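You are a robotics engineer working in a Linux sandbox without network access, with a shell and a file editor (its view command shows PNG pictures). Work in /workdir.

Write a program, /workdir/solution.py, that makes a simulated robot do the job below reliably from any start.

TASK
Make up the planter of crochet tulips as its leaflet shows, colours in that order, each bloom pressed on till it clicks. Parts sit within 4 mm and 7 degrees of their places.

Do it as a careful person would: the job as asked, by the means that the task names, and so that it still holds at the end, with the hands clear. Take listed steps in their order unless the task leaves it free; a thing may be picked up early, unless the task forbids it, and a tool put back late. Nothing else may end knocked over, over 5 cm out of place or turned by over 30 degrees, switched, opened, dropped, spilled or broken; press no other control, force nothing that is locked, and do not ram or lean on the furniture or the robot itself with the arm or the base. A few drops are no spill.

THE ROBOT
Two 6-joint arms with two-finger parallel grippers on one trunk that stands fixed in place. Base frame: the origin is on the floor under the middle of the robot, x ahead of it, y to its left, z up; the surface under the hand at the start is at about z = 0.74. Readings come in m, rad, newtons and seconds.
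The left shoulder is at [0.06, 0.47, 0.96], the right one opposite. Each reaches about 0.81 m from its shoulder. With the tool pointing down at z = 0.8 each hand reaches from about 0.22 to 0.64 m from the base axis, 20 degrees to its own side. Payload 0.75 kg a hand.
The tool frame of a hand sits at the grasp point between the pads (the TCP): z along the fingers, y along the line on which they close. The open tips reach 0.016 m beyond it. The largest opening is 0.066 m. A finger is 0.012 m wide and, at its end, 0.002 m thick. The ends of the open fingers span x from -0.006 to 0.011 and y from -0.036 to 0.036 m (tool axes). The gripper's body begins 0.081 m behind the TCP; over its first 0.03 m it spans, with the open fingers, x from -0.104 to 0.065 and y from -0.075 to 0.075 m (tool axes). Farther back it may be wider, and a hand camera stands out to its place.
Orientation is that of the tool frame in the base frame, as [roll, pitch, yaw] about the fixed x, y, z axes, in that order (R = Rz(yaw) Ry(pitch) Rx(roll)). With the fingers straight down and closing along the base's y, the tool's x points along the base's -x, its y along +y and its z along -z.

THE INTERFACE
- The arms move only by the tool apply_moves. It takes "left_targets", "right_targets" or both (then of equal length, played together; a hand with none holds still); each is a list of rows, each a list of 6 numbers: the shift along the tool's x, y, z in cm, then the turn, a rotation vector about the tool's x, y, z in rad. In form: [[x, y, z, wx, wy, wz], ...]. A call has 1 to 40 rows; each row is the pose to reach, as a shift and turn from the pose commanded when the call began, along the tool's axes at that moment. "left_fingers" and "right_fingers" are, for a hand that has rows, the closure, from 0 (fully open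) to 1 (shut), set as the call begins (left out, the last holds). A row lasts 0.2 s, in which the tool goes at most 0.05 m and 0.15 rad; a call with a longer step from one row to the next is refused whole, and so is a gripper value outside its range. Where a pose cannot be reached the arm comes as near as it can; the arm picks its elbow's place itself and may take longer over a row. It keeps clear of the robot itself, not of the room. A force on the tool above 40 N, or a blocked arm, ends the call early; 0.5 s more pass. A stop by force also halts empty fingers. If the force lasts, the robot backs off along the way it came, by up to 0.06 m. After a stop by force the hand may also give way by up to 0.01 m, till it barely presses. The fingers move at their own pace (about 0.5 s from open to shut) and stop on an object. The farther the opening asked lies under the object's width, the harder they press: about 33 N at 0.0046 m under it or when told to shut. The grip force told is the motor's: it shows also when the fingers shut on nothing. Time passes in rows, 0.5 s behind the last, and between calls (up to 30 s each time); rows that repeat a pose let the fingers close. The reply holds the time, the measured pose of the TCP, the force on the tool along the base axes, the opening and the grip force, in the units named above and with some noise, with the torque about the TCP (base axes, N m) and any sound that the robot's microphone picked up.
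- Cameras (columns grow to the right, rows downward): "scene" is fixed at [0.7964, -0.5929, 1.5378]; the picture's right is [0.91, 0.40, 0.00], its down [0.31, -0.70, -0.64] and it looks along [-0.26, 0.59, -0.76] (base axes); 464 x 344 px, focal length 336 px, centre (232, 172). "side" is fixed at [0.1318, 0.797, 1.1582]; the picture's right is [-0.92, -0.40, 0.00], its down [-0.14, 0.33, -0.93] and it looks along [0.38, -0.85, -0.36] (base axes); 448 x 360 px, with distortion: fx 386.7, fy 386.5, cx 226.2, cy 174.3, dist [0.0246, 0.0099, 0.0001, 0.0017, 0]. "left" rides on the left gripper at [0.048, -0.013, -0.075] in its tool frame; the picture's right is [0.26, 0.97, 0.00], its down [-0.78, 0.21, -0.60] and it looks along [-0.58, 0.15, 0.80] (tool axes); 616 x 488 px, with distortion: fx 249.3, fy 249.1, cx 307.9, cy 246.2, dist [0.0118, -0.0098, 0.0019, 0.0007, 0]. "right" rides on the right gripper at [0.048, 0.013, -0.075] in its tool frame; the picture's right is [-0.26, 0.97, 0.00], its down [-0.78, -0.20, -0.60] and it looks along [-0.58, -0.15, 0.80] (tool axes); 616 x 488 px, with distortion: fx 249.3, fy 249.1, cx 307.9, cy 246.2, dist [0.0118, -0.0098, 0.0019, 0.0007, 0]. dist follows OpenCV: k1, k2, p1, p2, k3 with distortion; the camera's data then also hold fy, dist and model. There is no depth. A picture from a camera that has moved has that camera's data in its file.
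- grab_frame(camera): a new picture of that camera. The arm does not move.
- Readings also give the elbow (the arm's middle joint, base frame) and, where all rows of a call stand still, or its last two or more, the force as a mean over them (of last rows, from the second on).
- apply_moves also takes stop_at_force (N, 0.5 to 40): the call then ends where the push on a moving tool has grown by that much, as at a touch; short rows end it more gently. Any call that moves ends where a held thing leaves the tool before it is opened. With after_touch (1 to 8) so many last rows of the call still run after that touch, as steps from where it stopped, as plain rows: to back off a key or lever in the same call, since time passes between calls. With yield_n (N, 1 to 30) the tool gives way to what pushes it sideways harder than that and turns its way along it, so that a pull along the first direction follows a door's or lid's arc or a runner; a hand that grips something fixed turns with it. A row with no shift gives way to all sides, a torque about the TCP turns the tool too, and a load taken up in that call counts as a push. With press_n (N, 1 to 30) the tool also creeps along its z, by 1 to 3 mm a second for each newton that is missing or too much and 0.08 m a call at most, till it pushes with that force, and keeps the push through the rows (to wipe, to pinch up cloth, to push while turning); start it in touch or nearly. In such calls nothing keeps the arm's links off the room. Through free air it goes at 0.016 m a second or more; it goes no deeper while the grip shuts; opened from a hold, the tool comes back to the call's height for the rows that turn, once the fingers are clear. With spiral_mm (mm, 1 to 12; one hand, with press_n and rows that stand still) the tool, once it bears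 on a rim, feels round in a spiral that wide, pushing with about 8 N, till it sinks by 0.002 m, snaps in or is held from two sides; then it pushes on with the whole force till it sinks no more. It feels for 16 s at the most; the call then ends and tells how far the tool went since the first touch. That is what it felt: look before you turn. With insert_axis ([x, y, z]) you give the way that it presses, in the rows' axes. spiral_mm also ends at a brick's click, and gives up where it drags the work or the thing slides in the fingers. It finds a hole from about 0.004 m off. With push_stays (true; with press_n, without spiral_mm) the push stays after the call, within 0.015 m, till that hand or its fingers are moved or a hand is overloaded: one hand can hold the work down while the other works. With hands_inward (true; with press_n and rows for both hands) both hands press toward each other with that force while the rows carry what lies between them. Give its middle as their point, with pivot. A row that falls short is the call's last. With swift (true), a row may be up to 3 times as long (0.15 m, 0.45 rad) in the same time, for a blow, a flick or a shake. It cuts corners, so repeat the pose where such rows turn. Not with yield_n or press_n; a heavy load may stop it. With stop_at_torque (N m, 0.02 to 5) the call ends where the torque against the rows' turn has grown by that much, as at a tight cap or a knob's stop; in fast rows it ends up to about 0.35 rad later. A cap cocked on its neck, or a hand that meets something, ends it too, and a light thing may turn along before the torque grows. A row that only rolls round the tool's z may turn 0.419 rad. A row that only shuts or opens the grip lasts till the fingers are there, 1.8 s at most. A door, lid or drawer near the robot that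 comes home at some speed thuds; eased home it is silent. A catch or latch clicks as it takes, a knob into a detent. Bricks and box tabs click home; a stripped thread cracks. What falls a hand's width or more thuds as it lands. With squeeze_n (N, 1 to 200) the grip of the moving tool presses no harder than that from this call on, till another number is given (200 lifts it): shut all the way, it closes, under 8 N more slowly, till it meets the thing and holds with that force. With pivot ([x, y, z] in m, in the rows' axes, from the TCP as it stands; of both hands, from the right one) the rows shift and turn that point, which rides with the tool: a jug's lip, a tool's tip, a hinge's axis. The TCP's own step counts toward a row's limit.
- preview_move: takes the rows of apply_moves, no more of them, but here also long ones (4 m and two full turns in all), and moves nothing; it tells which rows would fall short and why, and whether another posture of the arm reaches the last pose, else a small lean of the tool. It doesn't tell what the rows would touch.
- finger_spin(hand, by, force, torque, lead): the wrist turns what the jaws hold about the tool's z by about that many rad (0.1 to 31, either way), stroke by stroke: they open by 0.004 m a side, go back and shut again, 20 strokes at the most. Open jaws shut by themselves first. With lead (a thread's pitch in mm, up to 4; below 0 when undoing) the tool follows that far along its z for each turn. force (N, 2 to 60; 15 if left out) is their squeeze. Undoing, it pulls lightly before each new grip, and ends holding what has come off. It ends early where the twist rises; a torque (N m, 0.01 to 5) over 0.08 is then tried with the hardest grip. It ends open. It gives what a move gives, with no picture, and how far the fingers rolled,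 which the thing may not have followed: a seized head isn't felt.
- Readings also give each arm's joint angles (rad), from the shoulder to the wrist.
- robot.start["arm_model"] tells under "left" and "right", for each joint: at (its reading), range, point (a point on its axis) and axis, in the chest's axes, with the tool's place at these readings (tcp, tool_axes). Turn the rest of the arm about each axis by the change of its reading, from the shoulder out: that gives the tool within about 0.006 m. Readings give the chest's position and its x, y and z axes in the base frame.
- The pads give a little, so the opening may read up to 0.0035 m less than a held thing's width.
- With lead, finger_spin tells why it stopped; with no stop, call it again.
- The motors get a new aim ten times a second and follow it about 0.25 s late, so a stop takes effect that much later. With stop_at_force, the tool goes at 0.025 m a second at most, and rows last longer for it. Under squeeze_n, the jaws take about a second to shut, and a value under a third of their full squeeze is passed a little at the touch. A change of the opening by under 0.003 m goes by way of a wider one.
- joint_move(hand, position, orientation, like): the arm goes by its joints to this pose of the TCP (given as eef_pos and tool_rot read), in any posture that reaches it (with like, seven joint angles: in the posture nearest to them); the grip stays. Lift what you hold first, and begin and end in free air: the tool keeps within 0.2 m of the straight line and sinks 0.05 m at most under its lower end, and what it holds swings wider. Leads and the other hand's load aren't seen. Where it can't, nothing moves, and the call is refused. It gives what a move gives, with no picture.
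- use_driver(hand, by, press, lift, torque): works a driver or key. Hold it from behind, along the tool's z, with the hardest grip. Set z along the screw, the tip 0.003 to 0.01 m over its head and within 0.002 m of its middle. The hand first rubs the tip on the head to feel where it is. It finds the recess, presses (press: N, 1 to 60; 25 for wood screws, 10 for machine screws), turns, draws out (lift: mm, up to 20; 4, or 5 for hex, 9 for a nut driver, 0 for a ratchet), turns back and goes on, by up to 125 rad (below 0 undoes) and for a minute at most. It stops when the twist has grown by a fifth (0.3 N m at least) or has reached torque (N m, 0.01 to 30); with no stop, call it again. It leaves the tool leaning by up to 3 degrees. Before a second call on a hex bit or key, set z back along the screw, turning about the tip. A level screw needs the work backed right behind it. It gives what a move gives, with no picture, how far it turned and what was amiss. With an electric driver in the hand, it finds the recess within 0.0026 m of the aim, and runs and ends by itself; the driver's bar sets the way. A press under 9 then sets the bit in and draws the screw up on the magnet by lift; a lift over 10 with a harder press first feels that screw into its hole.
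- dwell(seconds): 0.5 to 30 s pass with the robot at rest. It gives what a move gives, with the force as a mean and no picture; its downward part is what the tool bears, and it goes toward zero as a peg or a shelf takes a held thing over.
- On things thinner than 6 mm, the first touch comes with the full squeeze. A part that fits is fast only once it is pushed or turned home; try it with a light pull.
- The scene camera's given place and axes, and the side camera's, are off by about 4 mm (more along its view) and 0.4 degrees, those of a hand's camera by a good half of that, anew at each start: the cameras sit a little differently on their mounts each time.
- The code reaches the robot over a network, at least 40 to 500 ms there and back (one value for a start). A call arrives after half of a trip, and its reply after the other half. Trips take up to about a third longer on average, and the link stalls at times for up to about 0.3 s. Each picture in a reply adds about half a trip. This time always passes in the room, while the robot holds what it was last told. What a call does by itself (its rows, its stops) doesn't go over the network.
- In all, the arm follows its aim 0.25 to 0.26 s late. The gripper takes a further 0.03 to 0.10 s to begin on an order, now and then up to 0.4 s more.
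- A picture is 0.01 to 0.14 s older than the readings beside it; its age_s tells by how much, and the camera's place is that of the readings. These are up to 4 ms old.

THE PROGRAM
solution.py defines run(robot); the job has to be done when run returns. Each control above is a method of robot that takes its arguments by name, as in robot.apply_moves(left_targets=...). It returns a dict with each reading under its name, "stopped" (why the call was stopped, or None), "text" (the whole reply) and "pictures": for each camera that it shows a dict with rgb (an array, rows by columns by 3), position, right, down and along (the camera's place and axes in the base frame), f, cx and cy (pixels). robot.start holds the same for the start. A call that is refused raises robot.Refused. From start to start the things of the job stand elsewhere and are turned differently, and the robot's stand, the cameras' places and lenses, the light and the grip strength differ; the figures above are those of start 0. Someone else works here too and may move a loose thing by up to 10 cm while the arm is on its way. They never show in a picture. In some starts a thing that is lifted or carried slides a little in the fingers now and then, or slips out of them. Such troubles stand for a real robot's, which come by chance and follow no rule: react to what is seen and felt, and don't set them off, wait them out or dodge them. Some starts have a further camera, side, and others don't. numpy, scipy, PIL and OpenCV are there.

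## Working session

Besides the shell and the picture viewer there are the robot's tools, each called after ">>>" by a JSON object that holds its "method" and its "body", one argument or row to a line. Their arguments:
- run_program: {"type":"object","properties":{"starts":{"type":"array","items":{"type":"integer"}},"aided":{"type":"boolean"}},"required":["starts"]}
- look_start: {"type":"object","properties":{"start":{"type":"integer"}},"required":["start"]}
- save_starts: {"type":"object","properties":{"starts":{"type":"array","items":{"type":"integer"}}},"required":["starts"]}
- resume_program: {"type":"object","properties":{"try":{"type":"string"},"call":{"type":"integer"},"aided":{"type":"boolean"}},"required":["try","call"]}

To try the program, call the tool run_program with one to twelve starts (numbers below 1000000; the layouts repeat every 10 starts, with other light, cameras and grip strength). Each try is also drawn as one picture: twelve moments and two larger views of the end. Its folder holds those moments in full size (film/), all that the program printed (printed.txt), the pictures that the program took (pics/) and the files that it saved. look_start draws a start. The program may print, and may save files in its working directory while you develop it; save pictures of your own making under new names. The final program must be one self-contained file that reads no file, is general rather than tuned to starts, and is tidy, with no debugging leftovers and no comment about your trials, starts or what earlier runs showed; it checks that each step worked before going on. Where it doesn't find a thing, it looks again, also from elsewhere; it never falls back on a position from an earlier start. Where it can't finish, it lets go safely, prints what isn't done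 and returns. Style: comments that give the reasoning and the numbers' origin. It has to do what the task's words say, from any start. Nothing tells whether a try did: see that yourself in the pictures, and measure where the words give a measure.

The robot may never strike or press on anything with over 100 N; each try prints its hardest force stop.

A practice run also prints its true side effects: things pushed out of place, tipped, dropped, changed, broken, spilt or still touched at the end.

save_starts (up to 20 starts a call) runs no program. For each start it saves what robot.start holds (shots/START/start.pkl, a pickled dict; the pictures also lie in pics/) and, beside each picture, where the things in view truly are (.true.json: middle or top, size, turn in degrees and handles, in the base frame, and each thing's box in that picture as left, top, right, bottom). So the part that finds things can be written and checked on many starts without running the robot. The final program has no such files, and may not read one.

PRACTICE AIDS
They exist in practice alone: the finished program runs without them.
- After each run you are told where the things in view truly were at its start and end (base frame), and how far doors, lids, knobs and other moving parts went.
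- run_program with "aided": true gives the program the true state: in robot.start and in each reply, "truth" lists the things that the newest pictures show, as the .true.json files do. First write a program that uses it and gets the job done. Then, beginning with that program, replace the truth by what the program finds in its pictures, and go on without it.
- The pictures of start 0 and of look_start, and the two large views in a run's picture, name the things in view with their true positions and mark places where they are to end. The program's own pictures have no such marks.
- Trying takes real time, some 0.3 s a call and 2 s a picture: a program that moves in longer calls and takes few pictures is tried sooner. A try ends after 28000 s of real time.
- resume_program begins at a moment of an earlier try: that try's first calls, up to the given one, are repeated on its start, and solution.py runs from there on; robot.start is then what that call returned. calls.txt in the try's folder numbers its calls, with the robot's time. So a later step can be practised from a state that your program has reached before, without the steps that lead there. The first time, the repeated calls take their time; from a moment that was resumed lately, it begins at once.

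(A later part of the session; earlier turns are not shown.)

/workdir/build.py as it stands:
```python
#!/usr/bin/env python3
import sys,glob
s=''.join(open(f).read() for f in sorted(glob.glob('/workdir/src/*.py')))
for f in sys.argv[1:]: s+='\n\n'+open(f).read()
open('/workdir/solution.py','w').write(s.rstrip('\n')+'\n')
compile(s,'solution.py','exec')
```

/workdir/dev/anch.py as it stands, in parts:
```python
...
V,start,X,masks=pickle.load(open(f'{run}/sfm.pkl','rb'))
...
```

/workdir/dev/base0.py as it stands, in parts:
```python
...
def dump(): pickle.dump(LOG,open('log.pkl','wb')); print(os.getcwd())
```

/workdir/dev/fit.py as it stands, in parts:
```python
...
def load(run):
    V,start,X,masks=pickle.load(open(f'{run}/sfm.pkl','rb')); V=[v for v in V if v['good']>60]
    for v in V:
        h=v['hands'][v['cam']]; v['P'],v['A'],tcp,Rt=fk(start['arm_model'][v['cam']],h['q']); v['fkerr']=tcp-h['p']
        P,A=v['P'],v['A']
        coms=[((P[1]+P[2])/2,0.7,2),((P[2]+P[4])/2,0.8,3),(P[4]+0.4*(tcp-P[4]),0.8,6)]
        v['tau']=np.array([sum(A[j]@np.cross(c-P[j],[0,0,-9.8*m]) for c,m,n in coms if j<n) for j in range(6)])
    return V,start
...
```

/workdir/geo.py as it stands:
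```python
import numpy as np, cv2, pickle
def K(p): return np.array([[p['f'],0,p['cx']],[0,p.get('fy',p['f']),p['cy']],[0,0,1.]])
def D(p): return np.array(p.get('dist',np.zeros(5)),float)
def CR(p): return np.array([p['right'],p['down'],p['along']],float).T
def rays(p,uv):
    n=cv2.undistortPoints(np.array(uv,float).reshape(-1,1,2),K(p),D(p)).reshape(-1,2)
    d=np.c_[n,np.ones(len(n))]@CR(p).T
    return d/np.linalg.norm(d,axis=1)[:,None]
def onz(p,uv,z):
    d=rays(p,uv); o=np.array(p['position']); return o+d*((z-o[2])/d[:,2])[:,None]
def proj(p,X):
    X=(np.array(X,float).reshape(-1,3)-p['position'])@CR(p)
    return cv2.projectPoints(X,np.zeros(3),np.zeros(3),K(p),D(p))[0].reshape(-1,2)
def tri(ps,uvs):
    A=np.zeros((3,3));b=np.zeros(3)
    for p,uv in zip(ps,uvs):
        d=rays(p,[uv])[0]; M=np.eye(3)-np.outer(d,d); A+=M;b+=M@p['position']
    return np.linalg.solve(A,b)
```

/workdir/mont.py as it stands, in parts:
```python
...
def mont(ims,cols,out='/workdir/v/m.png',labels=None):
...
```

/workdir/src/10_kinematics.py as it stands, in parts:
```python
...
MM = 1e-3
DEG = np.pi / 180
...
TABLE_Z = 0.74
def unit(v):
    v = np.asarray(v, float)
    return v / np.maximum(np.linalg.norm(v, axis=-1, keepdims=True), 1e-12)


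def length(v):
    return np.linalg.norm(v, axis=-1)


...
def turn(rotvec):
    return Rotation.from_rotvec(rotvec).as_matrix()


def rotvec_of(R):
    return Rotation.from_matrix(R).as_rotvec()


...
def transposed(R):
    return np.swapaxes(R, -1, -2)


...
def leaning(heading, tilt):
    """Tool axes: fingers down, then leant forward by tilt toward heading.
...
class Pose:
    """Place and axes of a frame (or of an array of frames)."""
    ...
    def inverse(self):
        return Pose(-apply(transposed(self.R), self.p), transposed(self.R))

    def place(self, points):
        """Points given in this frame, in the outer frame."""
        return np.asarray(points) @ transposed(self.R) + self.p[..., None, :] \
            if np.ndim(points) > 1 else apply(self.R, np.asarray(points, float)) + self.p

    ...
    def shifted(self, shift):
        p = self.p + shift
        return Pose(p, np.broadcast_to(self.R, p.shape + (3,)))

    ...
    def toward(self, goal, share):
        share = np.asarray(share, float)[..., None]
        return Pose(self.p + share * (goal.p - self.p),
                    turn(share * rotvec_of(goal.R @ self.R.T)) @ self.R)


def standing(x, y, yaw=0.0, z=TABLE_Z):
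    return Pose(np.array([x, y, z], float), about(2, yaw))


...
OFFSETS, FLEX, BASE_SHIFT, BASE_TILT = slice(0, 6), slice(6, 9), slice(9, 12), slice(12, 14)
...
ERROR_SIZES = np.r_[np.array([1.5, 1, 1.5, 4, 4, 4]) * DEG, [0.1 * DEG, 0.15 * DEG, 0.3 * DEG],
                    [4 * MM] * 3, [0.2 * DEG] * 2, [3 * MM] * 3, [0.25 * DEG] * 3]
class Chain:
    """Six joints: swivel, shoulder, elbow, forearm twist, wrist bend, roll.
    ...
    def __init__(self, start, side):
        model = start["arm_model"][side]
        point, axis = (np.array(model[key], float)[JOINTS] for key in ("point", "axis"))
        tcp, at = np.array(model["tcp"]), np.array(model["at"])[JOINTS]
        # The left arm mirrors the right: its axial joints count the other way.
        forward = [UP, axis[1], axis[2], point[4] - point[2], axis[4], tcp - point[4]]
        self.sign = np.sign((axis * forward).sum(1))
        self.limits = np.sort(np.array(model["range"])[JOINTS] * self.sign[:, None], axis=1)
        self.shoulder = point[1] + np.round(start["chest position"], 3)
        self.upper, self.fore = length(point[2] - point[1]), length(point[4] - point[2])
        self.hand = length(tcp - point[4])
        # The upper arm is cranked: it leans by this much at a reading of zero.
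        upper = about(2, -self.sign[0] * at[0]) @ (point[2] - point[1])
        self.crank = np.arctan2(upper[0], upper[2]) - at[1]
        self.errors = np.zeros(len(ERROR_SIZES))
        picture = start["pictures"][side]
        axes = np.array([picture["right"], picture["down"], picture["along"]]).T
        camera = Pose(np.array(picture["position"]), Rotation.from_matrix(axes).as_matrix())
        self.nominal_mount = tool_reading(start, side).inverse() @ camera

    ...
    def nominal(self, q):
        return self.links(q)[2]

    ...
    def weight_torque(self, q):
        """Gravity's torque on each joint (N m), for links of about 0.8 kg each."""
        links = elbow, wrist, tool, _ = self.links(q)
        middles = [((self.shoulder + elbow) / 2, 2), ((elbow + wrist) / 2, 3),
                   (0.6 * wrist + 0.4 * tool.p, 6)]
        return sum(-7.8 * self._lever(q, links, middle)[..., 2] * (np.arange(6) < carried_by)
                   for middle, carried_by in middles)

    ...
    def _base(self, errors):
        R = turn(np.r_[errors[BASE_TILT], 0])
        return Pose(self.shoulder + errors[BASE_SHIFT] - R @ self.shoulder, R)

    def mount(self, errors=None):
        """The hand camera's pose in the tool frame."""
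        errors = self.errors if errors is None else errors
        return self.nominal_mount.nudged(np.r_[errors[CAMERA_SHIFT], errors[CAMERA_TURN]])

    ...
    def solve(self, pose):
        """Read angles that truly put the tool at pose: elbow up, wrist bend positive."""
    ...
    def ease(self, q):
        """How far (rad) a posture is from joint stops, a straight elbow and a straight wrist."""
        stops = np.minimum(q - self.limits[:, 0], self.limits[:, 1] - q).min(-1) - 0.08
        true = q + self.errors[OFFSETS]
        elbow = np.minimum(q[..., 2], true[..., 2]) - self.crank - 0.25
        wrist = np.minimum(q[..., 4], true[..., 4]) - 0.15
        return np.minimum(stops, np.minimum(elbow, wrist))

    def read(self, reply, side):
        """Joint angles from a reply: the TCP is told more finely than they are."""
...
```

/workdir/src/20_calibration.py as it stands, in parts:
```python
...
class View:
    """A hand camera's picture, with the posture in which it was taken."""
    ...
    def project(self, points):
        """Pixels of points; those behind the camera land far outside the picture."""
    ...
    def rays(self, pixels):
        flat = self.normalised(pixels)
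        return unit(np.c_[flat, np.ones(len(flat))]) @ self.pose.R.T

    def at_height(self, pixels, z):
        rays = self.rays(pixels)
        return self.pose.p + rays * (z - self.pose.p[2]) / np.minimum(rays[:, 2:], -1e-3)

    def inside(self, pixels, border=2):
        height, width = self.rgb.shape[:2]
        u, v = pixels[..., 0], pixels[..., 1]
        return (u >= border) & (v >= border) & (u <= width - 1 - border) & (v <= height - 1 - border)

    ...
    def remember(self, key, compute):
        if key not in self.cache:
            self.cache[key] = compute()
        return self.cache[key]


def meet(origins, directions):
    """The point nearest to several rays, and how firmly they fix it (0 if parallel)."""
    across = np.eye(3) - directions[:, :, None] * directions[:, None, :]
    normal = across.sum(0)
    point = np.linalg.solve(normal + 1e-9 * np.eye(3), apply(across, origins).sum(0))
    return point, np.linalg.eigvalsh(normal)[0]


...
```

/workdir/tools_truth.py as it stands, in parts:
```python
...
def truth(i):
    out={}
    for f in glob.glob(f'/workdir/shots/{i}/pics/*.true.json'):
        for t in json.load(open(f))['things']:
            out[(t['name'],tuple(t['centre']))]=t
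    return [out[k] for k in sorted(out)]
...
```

```bash
cd /workdir && cat mont.py crop.py tools_truth.py && ls runs runs/008_start0 && python3 -c "
import pickle,numpy as np,cv2
d=pickle.load(open('runs/008_start0/out.pkl','rb'))
print(len(d['scan']))
for i,(v,t,o) in enumerate(d['scan']):
    print(i,v['side'],o,np.round(t[0],3))
    cv2.imwrite('v/scan%02d.png'%i,v['rgb'][::-1,::-1,::-1])
"
```

```text
import sys,cv2,numpy as np,glob
def mont(ims,cols,out='/workdir/v/m.png',labels=None):
    h=max(i.shape[0] for i in ims); w=max(i.shape[1] for i in ims)
    rows=(len(ims)+cols-1)//cols
    M=np.zeros((rows*h,cols*w,3),np.uint8)
    for k,i in enumerate(ims):
        y,x=k//cols*h,k%cols*w
        M[y:y+i.shape[0],x:x+i.shape[1]]=i
        if labels: cv2.putText(M,str(labels[k]),(x+3,y+14),0,0.5,(0,0,0),3); cv2.putText(M,str(labels[k]),(x+3,y+14),0,0.5,(0,255,255),1)
    cv2.imwrite(out,M)
if __name__=='__main__':
    cols=int(sys.argv[1]); sc=float(sys.argv[2]); fs=sys.argv[3:]
    ims=[cv2.imread(f) for f in fs]
    ims=[cv2.rotate(i,cv2.ROTATE_180) if ('left' in f or 'right' in f) else i for i,f in zip(ims,fs)]
    mont([cv2.resize(i,None,fx=sc,fy=sc,interpolation=cv2.INTER_AREA if sc<1 else cv2.INTER_CUBIC) for i in ims],cols,labels=[f.split('/')[-1][:-4] for f in fs])
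import cv2,numpy as np
from mont import mont
def crop(f,x0,y0,x1,y1,sc,gamma=0.75):
    i=cv2.imread(f)
    if 'left' in f or 'right' in f: i=cv2.rotate(i,cv2.ROTATE_180)
    c=cv2.resize(i[y0:y1,x0:x1],None,fx=sc,fy=sc,interpolation=cv2.INTER_CUBIC)
    return (255*(c/255.)**gamma).astype(np.uint8)
import json,glob,pickle
def truth(i):
    out={}
    for f in glob.glob(f'/workdir/shots/{i}/pics/*.true.json'):
        for t in json.load(open(f))['things']:
            out[(t['name'],tuple(t['centre']))]=t
    return [out[k] for k in sorted(out)]
if __name__=='__main__':
    for i in range(12):
        d=pickle.load(open(f'shots/{i}/start.pkl','rb'))
        print('---',i,'L',d['left_eef_pos'],d['left_tool_rot'],'R',d['right_eef_pos'],d['right_tool_rot'],'chest',d['chest position'],list(d['pictures']), 'scene',d['pictures']['scene']['position'], d['arm_model']['left']['point'][1])
        for t in truth(i): print('  ',t['name'],t['centre'],t['size'],t['yaw'],t['tilt'],{k:v for k,v in t.items() if k not in('name','centre','size','yaw','tilt','box')})
runs:
002_start4
003_start0
004_start0
005_start0
006_start0
006_start13
007_start0
008_start0
008_start12
008_start8

runs/008_start0:
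calls.txt
film
film.png
out.pkl
pics
printed.txt
solution.py
3
0 left 0.066 [0.347 0.454 1.052]
1 left 0.0 [0.347 0.454 1.052]
2 left 0.03 [0.347 0.454 1.052]
```

View /workdir/start0/pics/000_scene.png

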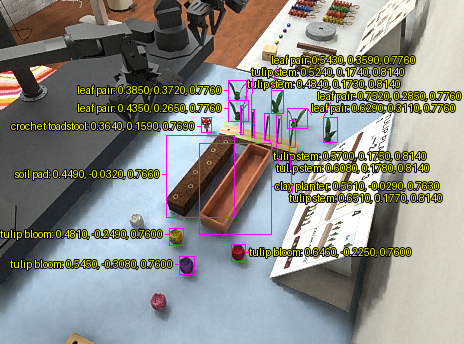

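```bash
cd /workdir && ls runs/004_start0/pics runs/005_start0/pics | grep png | tr '\n' ' '; python3 mont.py 4 0.6 $(ls runs/004_start0/pics/*.png | grep -v 000_ | head -16)
```

```text
000_left.png 000_right.png 000_scene.png 000_side.png 004_right.png 006_right.png 009_right.png 011_right.png 017_left.png 019_left.png 022_left.png 000_left.png 000_right.png 000_scene.png 000_side.png 004_right.png 006_right.png 008_right.png 014_right.png 016_right.png 018_right.png 022_right.png 025_right.png 030_left.png 033_left.png 035_left.png 040_left.png 044_left.png 046_left.png 
```

View /workdir/v/m.png

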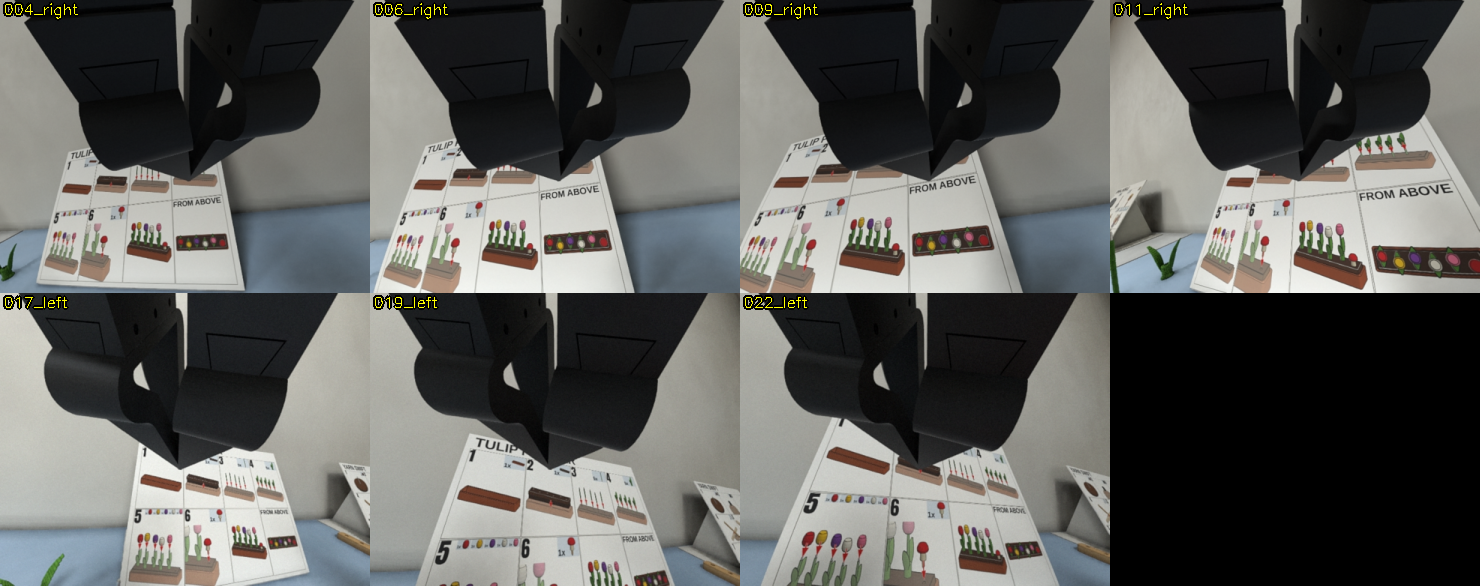

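```bash
cd /workdir && python3 mont.py 4 0.7 $(ls runs/005_start0/pics/*.png | grep -v 000_ | tail -12)
```

```text
(no output)
```

View /workdir/v/m.png

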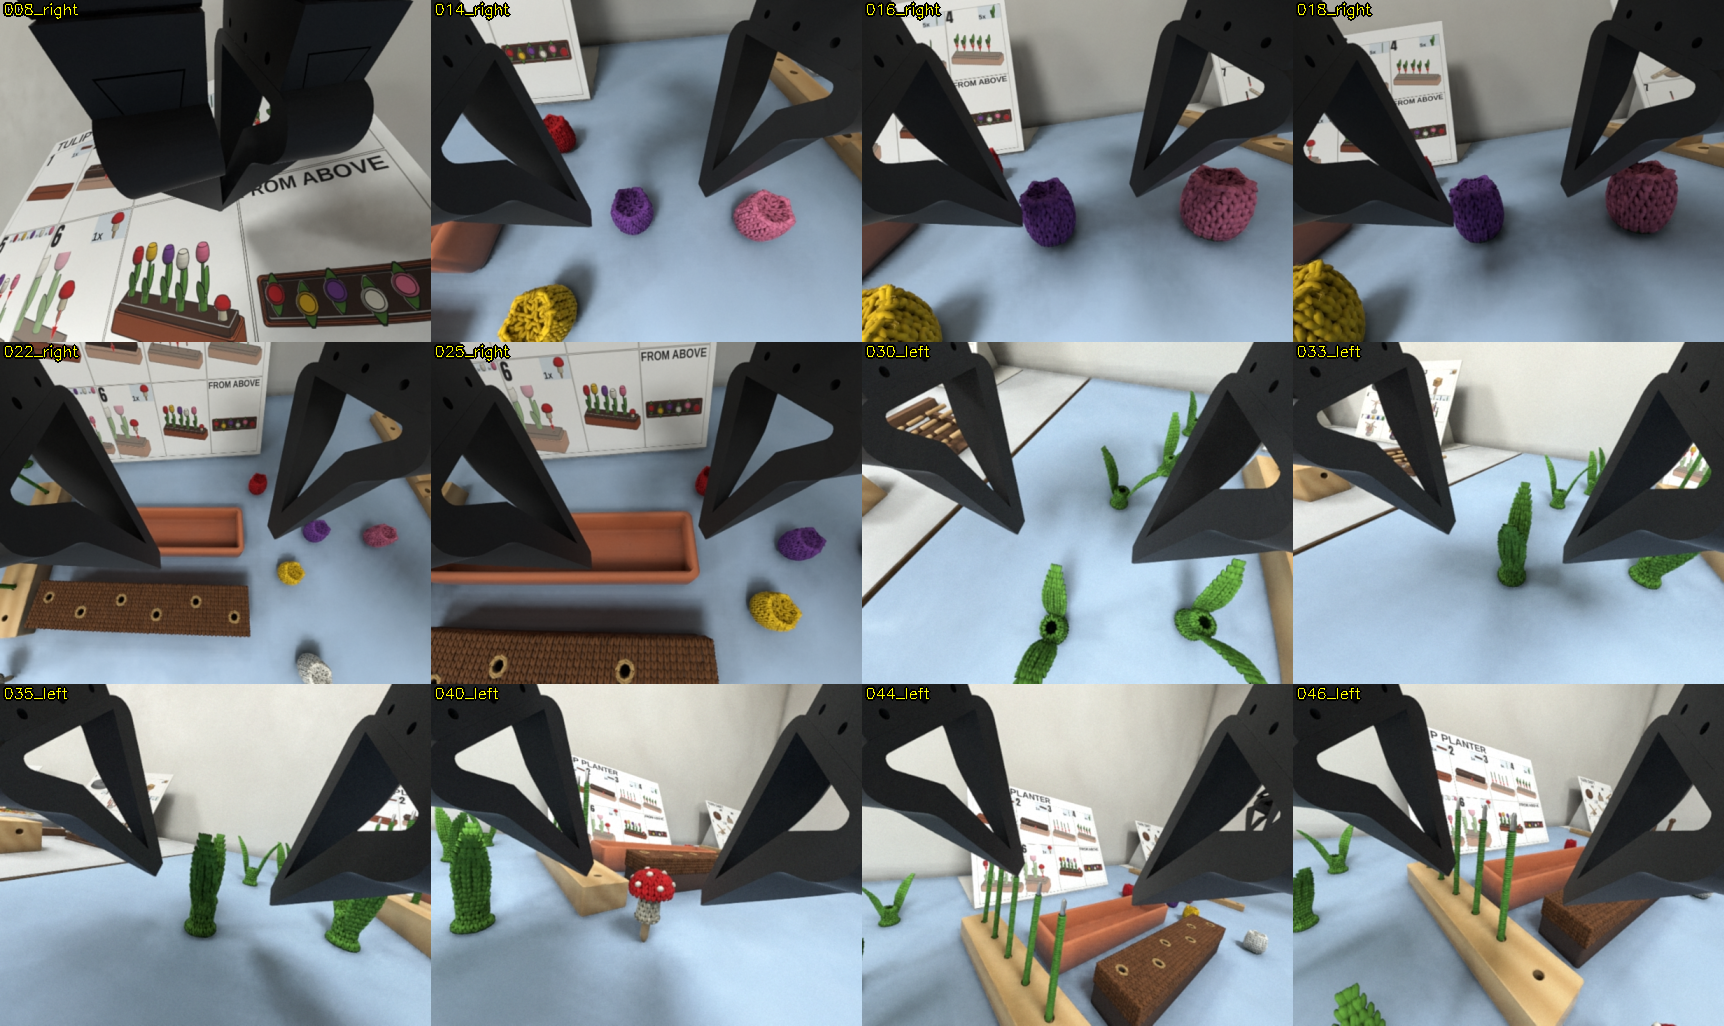

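```bash
cd /workdir && cat dev/anch.py dev/t_cal.py; python3 -c "
from tools_truth import *
for t in truth(0): print(t['name'],t['centre'],t['size'],t['yaw'],t['tilt'],{k:v for k,v in t.items() if k not in('name','centre','size','yaw','tilt','box')})
import pickle
d=pickle.load(open('shots/0/start.pkl','rb'))
print(d['arm_model']['left'])
"
```

```text
import sys; sys.path.insert(0,'/workdir')
from geo import *
from tools_truth import truth
from scipy.spatial.transform import Rotation as Rot
from scipy.optimize import least_squares
np.set_printoptions(precision=2,suppress=True,linewidth=170)
run=sys.argv[1]
V,start,X,masks=pickle.load(open(f'{run}/sfm.pkl','rb'))
V=[v for v in V if v['good']>40]
T=truth(int(run.split('start')[1]))
def blobs(v,kind):
    rgb=v['pic']['rgb']; h=cv2.cvtColor(cv2.GaussianBlur(rgb,(0,0),.7),cv2.COLOR_RGB2HSV).astype(int); H,S,Vv=h[...,0],h[...,1],h[...,2]
    m={'red':((H<4)|(H>172))&(S>140),'yellow':(H>18)&(H<32)&(S>150),'purple':(H>122)&(H<145)&(S>100),'ring':(H>10)&(H<25)&(S>60)&(S<150)}[kind]&(Vv>25)
    m=cv2.morphologyEx(m.astype(np.uint8),cv2.MORPH_CLOSE,np.ones((3,3)))
    out=[]
    for c in cv2.findContours(m,cv2.RETR_EXTERNAL,cv2.CHAIN_APPROX_NONE)[0]:
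        c=cv2.convexHull(c); M=cv2.moments(c)
        if M['m00']<80: continue
        x,y,w,hh=cv2.boundingRect(c)
        if x<3 or y<3 or x+w>612 or y+hh>484 or not masks[v['cam']][c[:,0,1],c[:,0,0]].all(): continue
        out.append((M['m10']/M['m00'],M['m01']/M['m00'],M['m00']))
    return out
A=[];B=[]
for t in T:
    if t['name']!='tulip bloom': continue
    c=np.array(t['centre']); ps=[];uv=[]
    for v in V:
        r=np.linalg.norm(c-v['est']['position'])
        if np.dot(c-v['est']['position'],v['est']['along'])<0.6*r: continue
        u=proj(v['est'],c)[0]
        for b in sum([blobs(v,k) for k in('red','yellow','purple')],[]):
            if np.hypot(*(u-b[:2]))<0.02*250/r and b[2]>0.8*np.pi*(0.017*250/r)**2: ps.append(v['est']); uv.append(b[:2])
    for _ in range(3):
        x=tri(ps,uv); e=np.array([np.linalg.norm(proj(p,x)[0]-u) for p,u in zip(ps,uv)]); k=e<2*np.median(e)
        ps=[p for p,g in zip(ps,k) if g]; uv=[p for p,g in zip(uv,k) if g]
    print('bloom',c,len(ps),(x-c)*1000,np.median(e)); A.append(x);B.append(c)
# pad holes: dark spots on plane
pad=[t for t in T if t['name']=='soil pad'][0]; c=np.array(pad['centre']); a=np.radians(pad['yaw']); ax=np.array([[np.cos(a),np.sin(a),0],[-np.sin(a),np.cos(a),0]])
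det=[]
for v in V:
    g=cv2.GaussianBlur(v['pic']['rgb'][...,0].astype(np.float32),(0,0),.8)
    bh=cv2.morphologyEx(g,cv2.MORPH_CLOSE,cv2.getStructuringElement(cv2.MORPH_ELLIPSE,(19,19)))
    m=((g<0.4*bh)&(bh>70)&(masks[v['cam']]>0)).astype(np.uint8)
    n,l,st,ce=cv2.connectedComponentsWithStats(m)
    for k in range(1,n):
        if st[k,4]<10 or st[k,4]<0.55*st[k,2]*st[k,3]: continue
        x=onz(v['est'],[ce[k]],0.792)[0]; q=ax@(x-c)
        if abs(q[0])<.15 and abs(q[1])<.025 and rays(v['est'],[ce[k]])[0][2]<-0.5: det.append((v['est'],ce[k],q))
Q=np.array([d[2] for d in det]); left=np.ones(len(Q),bool); holes=[]
for _ in range(6):
    cnt=((np.linalg.norm(Q[:,None]-Q[None],axis=2)<.006)&left).sum(1)*left; k=(np.linalg.norm(Q-Q[cnt.argmax()],axis=1)<.012)&left; left&=~k
    ps=[d[0] for d,g in zip(det,k) if g]; uv=[d[1] for d,g in zip(det,k) if g]
    for _ in range(3):
        x=tri(ps,uv); e=np.array([np.linalg.norm(proj(p,x)[0]-u) for p,u in zip(ps,uv)]); k=e<2.5*np.median(e)
        ps=[p for p,g in zip(ps,k) if g]; uv=[p for p,g in zip(uv,k) if g]
    holes.append(x); print('hole',len(ps),np.median(e),ax@(x-c)*1000,x[2]*1000)
holes=np.array(sorted(holes,key=lambda x:(ax@(x-c))[0]))
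# stem tops: highest green + pin -> skip; table plane from points
pickle.dump((A,B,holes),open(f'{run}/anch.pkl','wb'))
for v in V[::4]:
    e=v['est'];p=v['pic']; h=v['hands'][v['cam']]
    dR=CR(e)@CR(p).T; tcp=e['position']+dR@(h['p']-p['position'])
    print(v['cam'],h['q'],'dtcp',(tcp-h['p'])*1000,'drot base',np.degrees(Rot.from_matrix(dR).as_rotvec()),'tool',np.degrees(h['R'].T@Rot.from_matrix(dR).as_rotvec()))
import sys,pickle,time; sys.path.insert(0,'/workdir')
src=open('/workdir/src/10_kinematics.py').read()+open('/workdir/src/20_calibration.py').read()
exec(src)
import geo
np.set_printoptions(precision=2,suppress=True,linewidth=170)
for run in ('runs/006_start0','runs/006_start13'):
    V,start,X,masks=pickle.load(open(f'{run}/sfm.pkl','rb'))
    finger_mask=lambda v: masks[v.side]==0
    for sub in (slice(0,None,2),slice(1,None,2),slice(0,None,3),slice(0,None)):
        ch={s:Chain(start,s) for s in('left','right')}
        views=[]
        for v in V[sub]:
            s=v['cam'];h=v['hands'][s]; rep={s+'_joint angles':h['q'],s+'_eef_pos':h['p'],s+'_tool_rot':Rotation.from_matrix(h['R']).as_euler('xyz')}
            q=ch[s].read(rep,s); views.append(View(v['pic'],s,q,0.066,ch[s]))
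        t=time.time(); P,n=calibrate(views,ch); print(run,len(views),len(P),n.min(),np.median(n),'t',round(time.time()-t,1))
        for s,c in ch.items():
            e=c.errors; print('  ',s,'off',e[OFFSETS]/DEG,'flex',e[FLEX]/DEG,'base',e[BASE_SHIFT]/MM,e[BASE_TILT]/DEG,'cam',c.mount().p/MM,e[CAMERA_TURN]/DEG)
        c=ch['left']; q=np.array([v.q for v in views if v.side=='left']); assert np.abs(c.solve(c.tool(q))-q)[q[:,4]>0.1].max()<1e-4
        sl=np.array([np.r_[(v.pose.p-ch[v.side].camera(v.q).p)/MM,rotvec_of(v.pose.R@ch[v.side].camera(v.q).R.T)*1e3] for v in views]); print('   slack',sl.std(0))
clay planter [0.561, -0.029, 0.763] [0.309, 0.077, 0.046] -94.0 0 {'foot_top_z': [0.74, 0.786]}
crochet toadstool [0.364, 0.159, 0.769] [0.034, 0.034, 0.059] 75.0 0 {'foot_top_z': [0.74, 0.799]}
leaf pair [0.385, 0.372, 0.776] [0.024, 0.07, 0.072] 102.0 0 {'foot_top_z': [0.74, 0.812]}
leaf pair [0.435, 0.265, 0.776] [0.024, 0.07, 0.072] -83.0 0 {'foot_top_z': [0.74, 0.812]}
leaf pair [0.543, 0.359, 0.776] [0.024, 0.07, 0.072] -13.0 0 {'foot_top_z': [0.74, 0.812]}
leaf pair [0.629, 0.311, 0.776] [0.024, 0.07, 0.072] 122.0 0 {'foot_top_z': [0.74, 0.812]}
leaf pair [0.752, 0.285, 0.776] [0.024, 0.07, 0.072] -144.0 0 {'foot_top_z': [0.74, 0.812]}
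soil pad [0.449, -0.032, 0.766] [0.29, 0.058, 0.052] -95.0 0 {'foot_top_z': [0.74, 0.792]}
tulip bloom [0.481, -0.249, 0.76] [0.034, 0.034, 0.04] 111.0 0 {'foot_top_z': [0.74, 0.78]}
tulip bloom [0.545, -0.308, 0.76] [0.034, 0.034, 0.04] 111.0 0 {'foot_top_z': [0.74, 0.78]}
tulip bloom [0.646, -0.225, 0.76] [0.034, 0.034, 0.04] 17.0 0 {'foot_top_z': [0.74, 0.78]}
tulip stem [0.484, 0.173, 0.814] [0.007, 0.007, 0.135] -87.0 2 {'foot_top_z': [0.746, 0.881]}
tulip stem [0.524, 0.174, 0.814] [0.007, 0.007, 0.135] -87.0 2 {'foot_top_z': [0.746, 0.881]}
tulip stem [0.57, 0.175, 0.814] [0.007, 0.007, 0.135] -87.0 2 {'foot_top_z': [0.746, 0.881]}
tulip stem [0.608, 0.178, 0.814] [0.007, 0.007, 0.135] -87.0 2 {'foot_top_z': [0.746, 0.881]}
tulip stem [0.651, 0.177, 0.814] [0.007, 0.007, 0.135] -87.0 2 {'foot_top_z': [0.746, 0.881]}
{'at': [0.70459, 0.11606, 0.0, 1.43885, 0.0007, 1.60623, 0.70075], 'range': [[-3.05433, 3.05433], [-1.81514, 1.22173], [0.0, 0.0], [0.03491, 3.10669], [-3.05433, 3.05433], [-1.8326, 2.19911], [-3.05433, 3.05433]], 'point': [[0.06, 0.47, -0.048], [0.06, 0.47, 0.0], [0.06, 0.47, 0.0], [0.1315, 0.4092, 0.2911], [0.2839, 0.2796, 0.2942], [0.3601, 0.2149, 0.2958], [0.3585, 0.2162, 0.1911]], 'axis': [[0.0, 0.0, -1.0], [0.6477, 0.7619, 0.0], [0.0, 0.0, 0.0], [0.6477, 0.7619, 0.0], [-0.7618, 0.6477, -0.0158], [0.6477, 0.7619, -0.0006], [0.0153, -0.0122, 0.9998]], 'slides': [False, False, False, False, False, False, False], 'tcp': [0.3571, 0.2173, 0.0961], 'tool_axes': [[-0.9999, 0.0029, 0.0145], [0.0031, 0.9999, 0.0121], [-0.0145, 0.0122, -0.9998]]}
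```

```bash
cd /workdir && python3 - <<'E'
import re
s=open('src/10_kinematics.py').read()
s=s.replace("""        self.errors = np.zeros(len(ERROR_SIZES))
""","""        self.errors = np.zeros(len(ERROR_SIZES))
        self.anchor = Pose(np.zeros(3), np.eye(3))  # puts the table level at TABLE_Z
""")
s=s.replace("""        return Pose(self.shoulder + errors[BASE_SHIFT] - R @ self.shoulder, R)""","""        return self.anchor @ Pose(self.shoulder + errors[BASE_SHIFT] - R @ self.shoulder, R)""")
open('src/10_kinematics.py','w').write(s)
E
cat > src/30_arm.py <<'E'
# ----------------------------------------------------------------------------
# Moving a soft, sticky arm precisely
# ----------------------------------------------------------------------------

class Trouble(Exception):
    """A step that did not work and that its own retries could not mend."""


FULL_OPENING = 66 * MM

# A joint rests below its aim by SAG for each N m of weight on it, and friction
# holds it back by STICK plus STICK_BY_LOAD for each N m (all in rad, measured
# as aim minus reading after moves each way).
SAG = np.array([0, 3.0, 2.9, 16, 12, 0]) * 1e-3
STICK = np.array([4.0, 3.5, 3.0, 2, 2, 4]) * 1e-3
STICK_BY_LOAD = np.array([0, 1.3, 1.2, 0, 0, 0]) * 1e-3


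class Arm:
    def __init__(self, link, side):
        self.link, self.side = link, side
        self.chain = Chain(link.robot.start, side)
        self.update(link.robot.start)
        self.trim = np.zeros((2, 6))  # learnt lag beyond the model, going down and going up
        self.aim = self.aims(self.q, 0)

    def update(self, reply):
        self.q = self.chain.read(reply, self.side)
        self.opening = reply[self.side + "_gripper_width"]
        self.grip_force = reply[self.side + "_grasp_force"]
        self.force = np.array(reply.get(self.side + "_mean force", reply[self.side + "_contact_force"]))

    @property
    def tool(self):
        return self.chain.tool(self.q)

    def aims(self, q, way):
        """The aims that bring the joints to q, going up (way 1), down (-1) or resting (0)."""
        load = self.chain.weight_torque(q)
        trim = (self.trim[0] * (1 - way) + self.trim[1] * (1 + way)) / 2
        return q - SAG * load + way * (STICK + STICK_BY_LOAD * np.abs(load)) + trim

    def send(self, aims, **options):
        """Command joint aims, as the rows that apply_moves takes."""
        for first in range(0, len(aims), 40):
            rows = self.chain.nominal(self.aim).inverse() @ self.chain.nominal(aims[first:first + 40])
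            reply = self.link.call("apply_moves", **options, **{
                self.side + "_targets": np.c_[rows.p * 100, rotvec_of(rows.R)].tolist()})
            self.aim = aims[first:first + 40][-1]
            if reply["stopped"]:
                break
        return reply

    def paced(self, path, stride):
        pose = self.chain.nominal(path)
        effort = np.max([length(np.diff(pose.p, axis=0)) / stride,
                         length(rotvec_of(pose.R[1:] @ transposed(pose.R[:-1]))) / 0.11,
                         np.abs(np.diff(path, axis=0)).max(1) / 0.15], axis=0)
        done = np.r_[0, np.cumsum(effort + 1e-9)]
        rows = int(np.ceil(done[-1])) + 1
        share = np.cumsum(np.minimum(1, np.minimum(np.arange(rows) + 0.5, rows - 0.5 - np.arange(rows))))
        marks = np.r_[0, share / share[-1]] * done[-1]
        return np.stack([np.interp(marks, done, joint) for joint in path.T], axis=1)

    def follow(self, path, stride=0.03, learn=True, relax=True, **options):
        path = self.paced(np.vstack([self.q, path]), stride)
        way = np.clip(np.diff(path, axis=0) / 0.05e-3, -1, 1)
        aims = self.aims(path[1:], way)
        reply = self.send(np.vstack([aims, aims[-1], aims[-1]] + [self.aims(path[-1], 0)] * relax), **options)
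        if learn and not reply["stopped"]:
            miss = np.clip(path[-1] - self.q, -0.01, 0.01) * (np.abs(way[-1]) == 1)
            self.trim += miss * (0.5 + 0.25 * np.outer([-1, 1], way[-1]))
            self.trim = np.clip(self.trim, -0.03, 0.03)
        return reply

    def straight(self, goal, **options):
        return self.follow(self.chain.solve(self.tool.toward(goal, np.linspace(0, 1, 16)[1:])), **options)

    def settle(self, goal, point=(0, 0, 0), tolerance=0.5 * MM, tries=6):
        """Nudge the joints till a point that rides with the tool is where goal has it."""
        q = self.chain.solve(goal)
        for _ in range(tries):
            if length(self.tool.place(point) - goal.place(point)) < tolerance:
                return True
            self.follow(np.where(np.abs(q - self.q) > 0.3e-3, q, self.q)[None])
        return length(self.tool.place(point) - goal.place(point)) < tolerance

    def swing_to(self, q, **options):
        return self.follow(np.linspace(self.q, q, 30)[1:], **options)

    def jump(self, q):
        aim = self.aims(q, 0)
        pose = self.chain.nominal(aim)
        reply = self.link.call("joint_move", hand=self.side, position=pose.p.tolist(),
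                               orientation=Rotation.from_matrix(pose.R).as_euler("xyz").tolist(),
                               like=np.insert(aim * self.chain.sign, 2, 0.0).tolist())
        self.aim = aim
        return reply

    def fingers(self, opening, **options):
        return self.send(self.aim[None], **options,
                         **{self.side + "_fingers": float(np.clip(1 - opening / FULL_OPENING, 0, 1))})

    def look(self):
        picture = self.link.robot.grab_frame(camera=self.side)["pictures"][self.side]
        return View(picture, self.side, self.q, self.opening, self.chain)


class Link:
    def __init__(self, robot):
        self.robot = robot
        self.arms = {side: Arm(self, side) for side in ("left", "right")}

    def call(self, name, **arguments):
        reply = getattr(self.robot, name)(**arguments)
        for arm in self.arms.values():
            arm.update(reply)
        return reply


def finger_mask(view):
    m = cv2.GaussianBlur(view.rgb.max(2), (0, 0), 2) < 0.3 * np.percentile(view.rgb.max(2), 80)
    m[:150] = False
    return cv2.dilate(cv2.morphologyEx(m.astype(np.uint8), cv2.MORPH_OPEN, np.ones((15, 15))), np.ones((13, 13))) > 0
E
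cat > lib.py <<'E'
import sys,glob,pickle,time; sys.path.insert(0,'/workdir')
for _f in sorted(glob.glob('/workdir/src/*.py')): exec(compile(open(_f).read(),_f,'exec'))
from mont import mont
from tools_truth import truth
np.set_printoptions(precision=2,suppress=True,linewidth=170)
def toview(d):
    v=View.__new__(View); v.__dict__.update(d); v.pose=Pose(*d['pose']); v.tool=Pose(*d['tool']); v.cache={}; return v
def bgr(v,rot=True): return np.ascontiguousarray(v.rgb[::-1,::-1,::-1] if rot else v.rgb[...,::-1])
E
cat > dev/anch0.py <<'E'
# anchor stored calibration of a start to the truth (experiments only)
exec(open('/workdir/lib.py').read())
run=sys.argv[1]; n=int(run.split('start')[1]); d=pickle.load(open(run+'/out.pkl','rb')); V=[toview(v) for v in d['views']]; T=truth(n)
def robust(vs,uv):
    for _ in range(3):
        x=meet(np.array([v.pose.p for v in vs]),np.array([v.rays([u])[0] for v,u in zip(vs,uv)]))[0]
        e=np.array([length(v.project(x)-u) for v,u in zip(vs,uv)]); k=e<2.2*np.median(e)
        vs=[p for p,g in zip(vs,k) if g]; uv=[p for p,g in zip(uv,k) if g]
    return x,len(vs),np.median(e)
def blobs(v,kind):
    h=cv2.cvtColor(cv2.GaussianBlur(v.rgb,(0,0),.7),cv2.COLOR_RGB2HSV).astype(int); H,S,Vv=h[...,0],h[...,1],h[...,2]
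    m={'red':((H<4)|(H>172))&(S>140),'yellow':(H>18)&(H<32)&(S>150),'purple':(H>122)&(H<145)&(S>100)}[kind]&(Vv>25)
    m=cv2.morphologyEx(m.astype(np.uint8),cv2.MORPH_CLOSE,np.ones((3,3))); out=[]; fm=v.remember('fm',lambda:finger_mask(v))
    for c in cv2.findContours(m,cv2.RETR_EXTERNAL,cv2.CHAIN_APPROX_NONE)[0]:
        c=cv2.convexHull(c); M=cv2.moments(c)
        if M['m00']<80 or not v.inside(c[:,0]).all() or fm[c[:,0,1],c[:,0,0]].any(): continue
        out.append((M['m10']/M['m00'],M['m01']/M['m00'],M['m00']))
    return out
A=[];B=[]
for t in T:
    if t['name']!='tulip bloom': continue
    c=np.array(t['centre']); c[2]=0.7637; vs=[];uv=[]
    for v in V:
        r=length(c-v.pose.p); u=v.project(c)
        for b in sum([blobs(v,k) for k in('red','yellow','purple')],[]):
            if np.hypot(*(u-b[:2]))<0.02*250/r and b[2]>0.8*np.pi*(0.017*250/r)**2: vs.append(v); uv.append(b[:2])
    x,k,e=robust(vs,uv); print('bloom',(x-c)/MM,k,e); A.append(x);B.append(c)
pad=[t for t in T if t['name']=='soil pad'][0]; P=standing(*pad['centre'][:2],pad['yaw']*DEG,0.792)
det=[]
for v in V:
    g=cv2.GaussianBlur(v.rgb[...,0].astype(np.float32),(0,0),.8)
    bh=cv2.morphologyEx(g,cv2.MORPH_CLOSE,cv2.getStructuringElement(cv2.MORPH_ELLIPSE,(19,19)))
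    nn,l,st,ce=cv2.connectedComponentsWithStats(((g<0.4*bh)&(bh>70)).astype(np.uint8))
    for k in range(1,nn):
        if st[k,4]>=10 and st[k,4]>0.55*st[k,2]*st[k,3] and v.rays([ce[k]])[0][2]<-0.5: det.append((v,ce[k],v.at_height([ce[k]],.792)[0]))
for i in range(6):
    c=P.place([(i*50-125)*MM,8*MM*(-1)**i,0]); near=[d_ for d_ in det if length(d_[2]-c)<0.012]
    if len(near)<4: continue
    x,k,e=robust([d_[0] for d_ in near],[d_[1] for d_ in near]); print('hole',(x-c)/MM,k,e); A.append(x);B.append(c)
A,B=np.array(A),np.array(B)
r=least_squares(lambda s:np.r_[((Pose(s[:3],turn(s[3:])).place(A-A.mean(0))+A.mean(0)-B)/(0.7*MM)).ravel(),s[3:]/(0.25*DEG)],np.zeros(6)).x
anchor=Pose(r[:3]+A.mean(0)-turn(r[3:])@A.mean(0),turn(r[3:])); print(r[:3]/MM,r[3:]/DEG); print((anchor.place(A)-B)/MM)
pickle.dump(dict(err=d['err'],anchor=(anchor.p,anchor.R)),open(f'/workdir/dev/cal{n}.pkl','wb'))
E
python3 dev/anch0.py runs/008_start0
```

```text
bloom [-0.81  2.67 -1.1 ] 10 0.19295835411469897
bloom [-0.89  3.5  -1.44] 15 0.20778793455014638
bloom [-0.81  3.61 -1.5 ] 18 0.14873375571126363
hole [-4.46  4.27 -0.49] 4 0.20764193149151866
hole [-3.84  4.   -0.47] 5 0.3515087976112131
hole [-2.99  4.06 -1.01] 6 0.3340764435315461
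hole [-2.46  3.68 -0.81] 6 0.18124981442192384
hole [-1.33  3.6  -0.3 ] 8 0.15078356354304073
[ 2.2  -3.68  0.89] [-0.05 -0.1  -0.38]
[[ 0.48 -0.97 -0.09]
 [ 0.01 -0.57 -0.26]
 [ 0.64 -1.13 -0.21]
 [-0.95  0.76  0.17]
 [-0.65  0.63  0.2 ]
 [-0.14  0.6  -0.27]
 [ 0.07  0.36 -0.06]
 [ 0.53  0.32  0.53]]
```

```bash
cd /workdir && cat > dev/h.py <<'E'
import pickle
np.set_printoptions(precision=2,suppress=True,linewidth=170)
SHOTS=[]
def setup(robot,n=0,home=True):
    s0=pickle.load(open(f'/workdir/shots/{n}/start.pkl','rb')); now=robot.start
    robot.start=s0; link=Link(robot); robot.start=now
    c=pickle.load(open(f'/workdir/dev/cal{n}.pkl','rb'))
    for s,a in link.arms.items():
        a.chain.errors=c['err'][s]; a.chain.anchor=Pose(*c['anchor']); a.update(now); a.aim=a.aims(a.q,0)
    if home:
        for s,sg in (('right',-1),('left',1)):
            a=link.arms[s]; a.jump(a.chain.solve(Pose(np.array([0.33,0.42*sg,1.03]),leaning(0,0.1))))
    return link,link.arms['left'],link.arms['right']
def snap(a,tag='',**kw):
    v=a.look(); SHOTS.append(v.__dict__|dict(cache={},pose=(v.pose.p,v.pose.R),tool=(v.tool.p,v.tool.R),tag=tag,hands={s:(b.tool.p,b.tool.R,b.opening) for s,b in a.link.arms.items()})|kw)
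    pickle.dump(SHOTS,open('shots.pkl','wb')); return v
def aimed(a,eye,at,off=33):
    eye=np.array(eye,float); d=unit(at-eye); hd=np.arctan2(d[1],d[0])+(0.19 if a.side=='right' else -0.19); t=np.arccos(-d[2])-off*DEG; Rt=leaning(hd,t)
    return Pose(eye-Rt@a.chain.mount().p,Rt)
def go(a,pose,**kw):
    q=a.chain.solve(pose); e=a.chain.ease(q)
    if e<0: print('!! ease',e,q)
    return a.swing_to(q,**kw)
def say(r,tag='',names=()):
    t=r['text']; print(tag,'| stop',r['stopped'],'|',' ; '.join(l for l in t.split('\n') if not any(l.startswith(k) for k in('left_','right_','chest','time_s','truth')))[:500])
    for x in r.get('truth',[]):
        if any(n in x['name'] for n in names): print('     ',x['name'],x['centre'],'yaw',x['yaw'],'tilt',x['tilt'],x['foot_top_z'])
E
cat > dev/e5.py <<'E'
def run(robot):
    link,L,R=setup(robot); rng=np.random.default_rng(0)
    c=np.array([0.36,0.16,0.96])
    go(R,aimed(R,[0.36,-0.13,1.10],c+[0,0,0.10]))
    for op in (0.066,0.0,0.03):
        go(L,Pose(c,leaning(-0.8,0))); L.fingers(op)
        for hd in (np.arange(-135,136,45) if op==0.066 else (-90,0,45,90)):
            q=L.chain.solve(Pose(c,leaning(hd*DEG,0)))
            if L.chain.ease(q)<-0.05: continue
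            L.swing_to(q); snap(R,f'scan {op} {hd}')
        snap(L,'own')
    L.fingers(0.066); go(R,Pose(np.array([0.33,-0.42,1.03]),leaning(0,0.1)))
    for k in range(10):
        while 1:
            g=Pose(np.array([rng.uniform(.3,.6),rng.uniform(-0.05,.4),rng.uniform(.95,1.0)]),leaning(rng.uniform(-1,0),rng.uniform(.3,1.0)))
            if L.chain.ease(L.chain.solve(g))>0.1: break
        go(L,g); e=[length(L.tool.p-g.p)/MM]
        for i in range(5):
            L.settle(g,tolerance=0,tries=1); e.append(length(L.tool.p-g.p)/MM)
        print(np.array(e),'rot',rotvec_of(L.tool.R@g.R.T)/DEG,'trim',(L.trim*1e3).round().ravel())
        d=[]
        for i in range(1,5):
            L.straight(g.shifted([0,0,-0.005*i]),stride=0.005); d.append(L.tool.p-g.p-[0,0,-0.005*i])
        print('    down',(np.array(d)/MM).round(1).tolist())
E
./build.py dev/h.py dev/e5.py
```

```text
(no output)
```

>>> {"method": "run_program", "body": {
  "starts": [0],
  "aided": true
}}

```text
start 0: the program ran to its end; ended at 307 s after 142 calls; force stops 0; side effects: none; picture: runs/009_start0/film.png
truly, at the start (base frame, m): clay planter middle [0.561, -0.029, 0.763], turned -94.0 degrees; soil pad middle [0.449, -0.032, 0.766], turned -95.0 degrees; tulip stem middle [0.484, 0.173, 0.814], turned -87.0 degrees; leaf pair middle [0.385, 0.372, 0.776], turned 102.0 degrees; tulip stem middle [0.524, 0.174, 0.814], turned -87.0 degrees; leaf pair middle [0.629, 0.311, 0.776], turned 122.0 degrees; tulip stem middle [0.57, 0.175, 0.814], turned -87.0 degrees; leaf pair middle [0.752, 0.285, 0.776], turned -144.0 degrees; tulip stem middle [0.608, 0.178, 0.814], turned -87.0 degrees; leaf pair middle [0.435, 0.265, 0.776], turned -83.0 degrees; tulip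 stem middle [0.651, 0.177, 0.814], turned -87.0 degrees; leaf pair middle [0.543, 0.359, 0.776], turned -13.0 degrees; crochet toadstool middle [0.364, 0.159, 0.769], turned 75.0 degrees; tulip bloom middle [0.646, -0.225, 0.76], turned 17.0 degrees; tulip bloom middle [0.481, -0.249, 0.76], turned 111.0 degrees; tulip bloom middle [0.545, -0.308, 0.76], turned 111.0 degrees
truly, at the end (base frame, m): clay planter middle [0.561, -0.029, 0.763], turned -94.0 degrees; soil pad middle [0.449, -0.032, 0.766], turned -95.0 degrees; tulip stem middle [0.484, 0.173, 0.814], turned -87.0 degrees; leaf pair middle [0.385, 0.372, 0.776], turned 102.0 degrees; tulip stem middle [0.524, 0.174, 0.814], turned -87.0 degrees; leaf pair middle [0.629, 0.311, 0.776], turned 122.0 degrees; tulip stem middle [0.57, 0.175, 0.814], turned -87.0 degrees; leaf pair middle [0.752, 0.285, 0.776], turned -144.0 degrees; tulip stem middle [0.608, 0.178, 0.814], turned -87.0 degrees; leaf pair middle [0.435, 0.265, 0.776], turned -83.0 degrees; tulip stem middle [0.651, 0.177, 0.814], turned -87.0 degrees; leaf pair middle [0.543, 0.359, 0.776], turned -13.0 degrees; crochet toadstool middle [0.364, 0.159, 0.769], turned 75.0 degrees; tulip bloom middle [0.646, -0.225, 0.76], turned 17.0 degrees; tulip bloom middle [0.481, -0.249, 0.76], turned 111.0 degrees; tulip bloom middle [0.545, -0.308, 0.76], turned 111.0 degrees
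[3.22 1.13 1.39 2.23 0.84 1.13] rot [0.16 0.02 0.1 ] trim [ 2.  2.  1. -1.  5.  1.  1.  2. -3. -5. -1.  9.]
    down [[0.2, 0.1, -0.4], [-0.1, 0.8, 0.5], [-0.5, -1.2, 0.1], [0.5, -0.6, 0.3]]
[1.97 2.62 2.22 5.4  3.38 2.39] rot [-0.38 -0.2  -0.11] trim [-0.  2.  0.  3.  6. -1. -0.  1. -6. -2.  4.  1.]
    down [[0.6, 0.6, -0.4], [-1.0, 0.1, 1.0], [0.3, -0.4, 2.2], [-0.1, -0.2, -4.2]]
[1.35 0.78 0.72 1.02 0.89 1.28] rot [0.16 0.23 0.1 ] trim [-2. -1.  5.  2. -3. -2.  1. -1.  1. -0. -0.  3.]
    down [[1.0, -0.2, 0.3], [-0.9, 1.5, -0.7], [0.0, -2.3, 0.9], [0.2, 1.0, -0.4]]
[2.46 1.44 1.36 0.29 1.73 1.11] rot [-0.09 -0.16  0.19] trim [ 3.  1.  2.  1. -1.  3. -0. -0. -2. -1. -3. -2.]
    down [[0.3, -0.9, 0.5], [0.1, -0.4, 0.2], [-0.2, -0.2, 0.2], [0.1, -0.5, 1.2]]
[0.83 0.95 1.93 0.41 0.36 0.89] rot [ 0.18 -0.28  0.07] trim [ 2. -1.  2. -7.  3.  7.  0.  0.  3. -1.  4.  8.]
    down [[-2.0, -0.2, -3.0], [0.3, 1.6, 0.0], [-0.1, -0.5, -0.1], [0.6, 0.6, 0.6]]
[1.9  0.5  0.71 1.09 0.68 0.84] rot [ 0.22 -0.06 -0.04] trim [  2.  -0.  -3. -10.   5.  -5.  -0.   1.  -3.   6.   1.   7.]
    down [[-0.8, 1.8, -0.6], [0.4, -0.9, 0.4], [0.9, 0.2, -1.1], [0.5, -1.4, 1.4]]
[1.71 2.14 2.08 1.75 1.45 1.15] rot [ 0.05 -0.28  0.17] trim [-0. -0. -3. -2. -1. -2. -1. -1. -1.  1. -1. -0.]
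    down [[-0.5, -0.8, 0.4], [0.1, -0.9, 0.3], [0.4, 0.1, 0.3], [-0.1, 0.4, -0.1]]
[1.07 1.1  2.25 1.42 0.97 0.36] rot [ 0.13 -0.02 -0.09] trim [ 0.  0. -2. -2.  2.  0.  0. -0. -2. -1. -6.  1.]
    down [[0.8, -0.7, 1.6], [-1.3, 1.2, -0.6], [0.8, -0.9, 0.1], [0.7, -0.2, 0.2]]
[4.24 2.42 0.89 0.7  1.15 0.41] rot [ 0.07  0.13 -0.04] trim [-1.  0. -1. -6.  5.  3. -2. -1. -3. -1. -3.  5.]
    down [[1.1, -1.1, 1.1], [-0.2, -0.1, -0.1], [-2.1, -0.6, 0.8], [-0.4, 0.4, -2.2]]
[2.39 0.16 0.45 0.27 2.37 1.13] rot [ 0.26  0.12 -0.34] trim [-1.  3.  1. -1.  6. -2. -1.  1. -5. -3. -3.  1.]
    down [[-0.2, 0.0, -2.0], [0.2, -0.5, 1.3], [-1.1, -0.1, -1.6], [0.9, -0.2, 2.3]]
```

```bash
cd /workdir && cat > show.py <<'E'
# show.py run cols scale [indices]
exec(open('/workdir/lib.py').read())
import os
run=sys.argv[1]; run=sorted(glob.glob('/workdir/runs/*'))[-1] if run=='last' else glob.glob(f'/workdir/runs/{run}*')[0]
S=pickle.load(open(run+'/shots.pkl','rb')); cols=int(sys.argv[2]); sc=float(sys.argv[3])
idx=eval(sys.argv[4]) if len(sys.argv)>4 else range(len(S))
g=float(os.environ.get('G',1)); box=eval(os.environ.get('B','(0,0,616,488)'))
ims=[cv2.resize((255*(S[i]['rgb'][::-1,::-1,::-1][box[1]:box[3],box[0]:box[2]]/255.)**g).astype(np.uint8),None,fx=sc,fy=sc,interpolation=cv2.INTER_AREA if sc<1 else cv2.INTER_CUBIC) for i in idx]
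mont(ims,cols,labels=[f"{i} {S[i]['side'][0]} {S[i].get('tag','')}" for i in idx]); print(len(S))
E
G=0.6 python3 show.py last 5 0.6
```

```text
17
```

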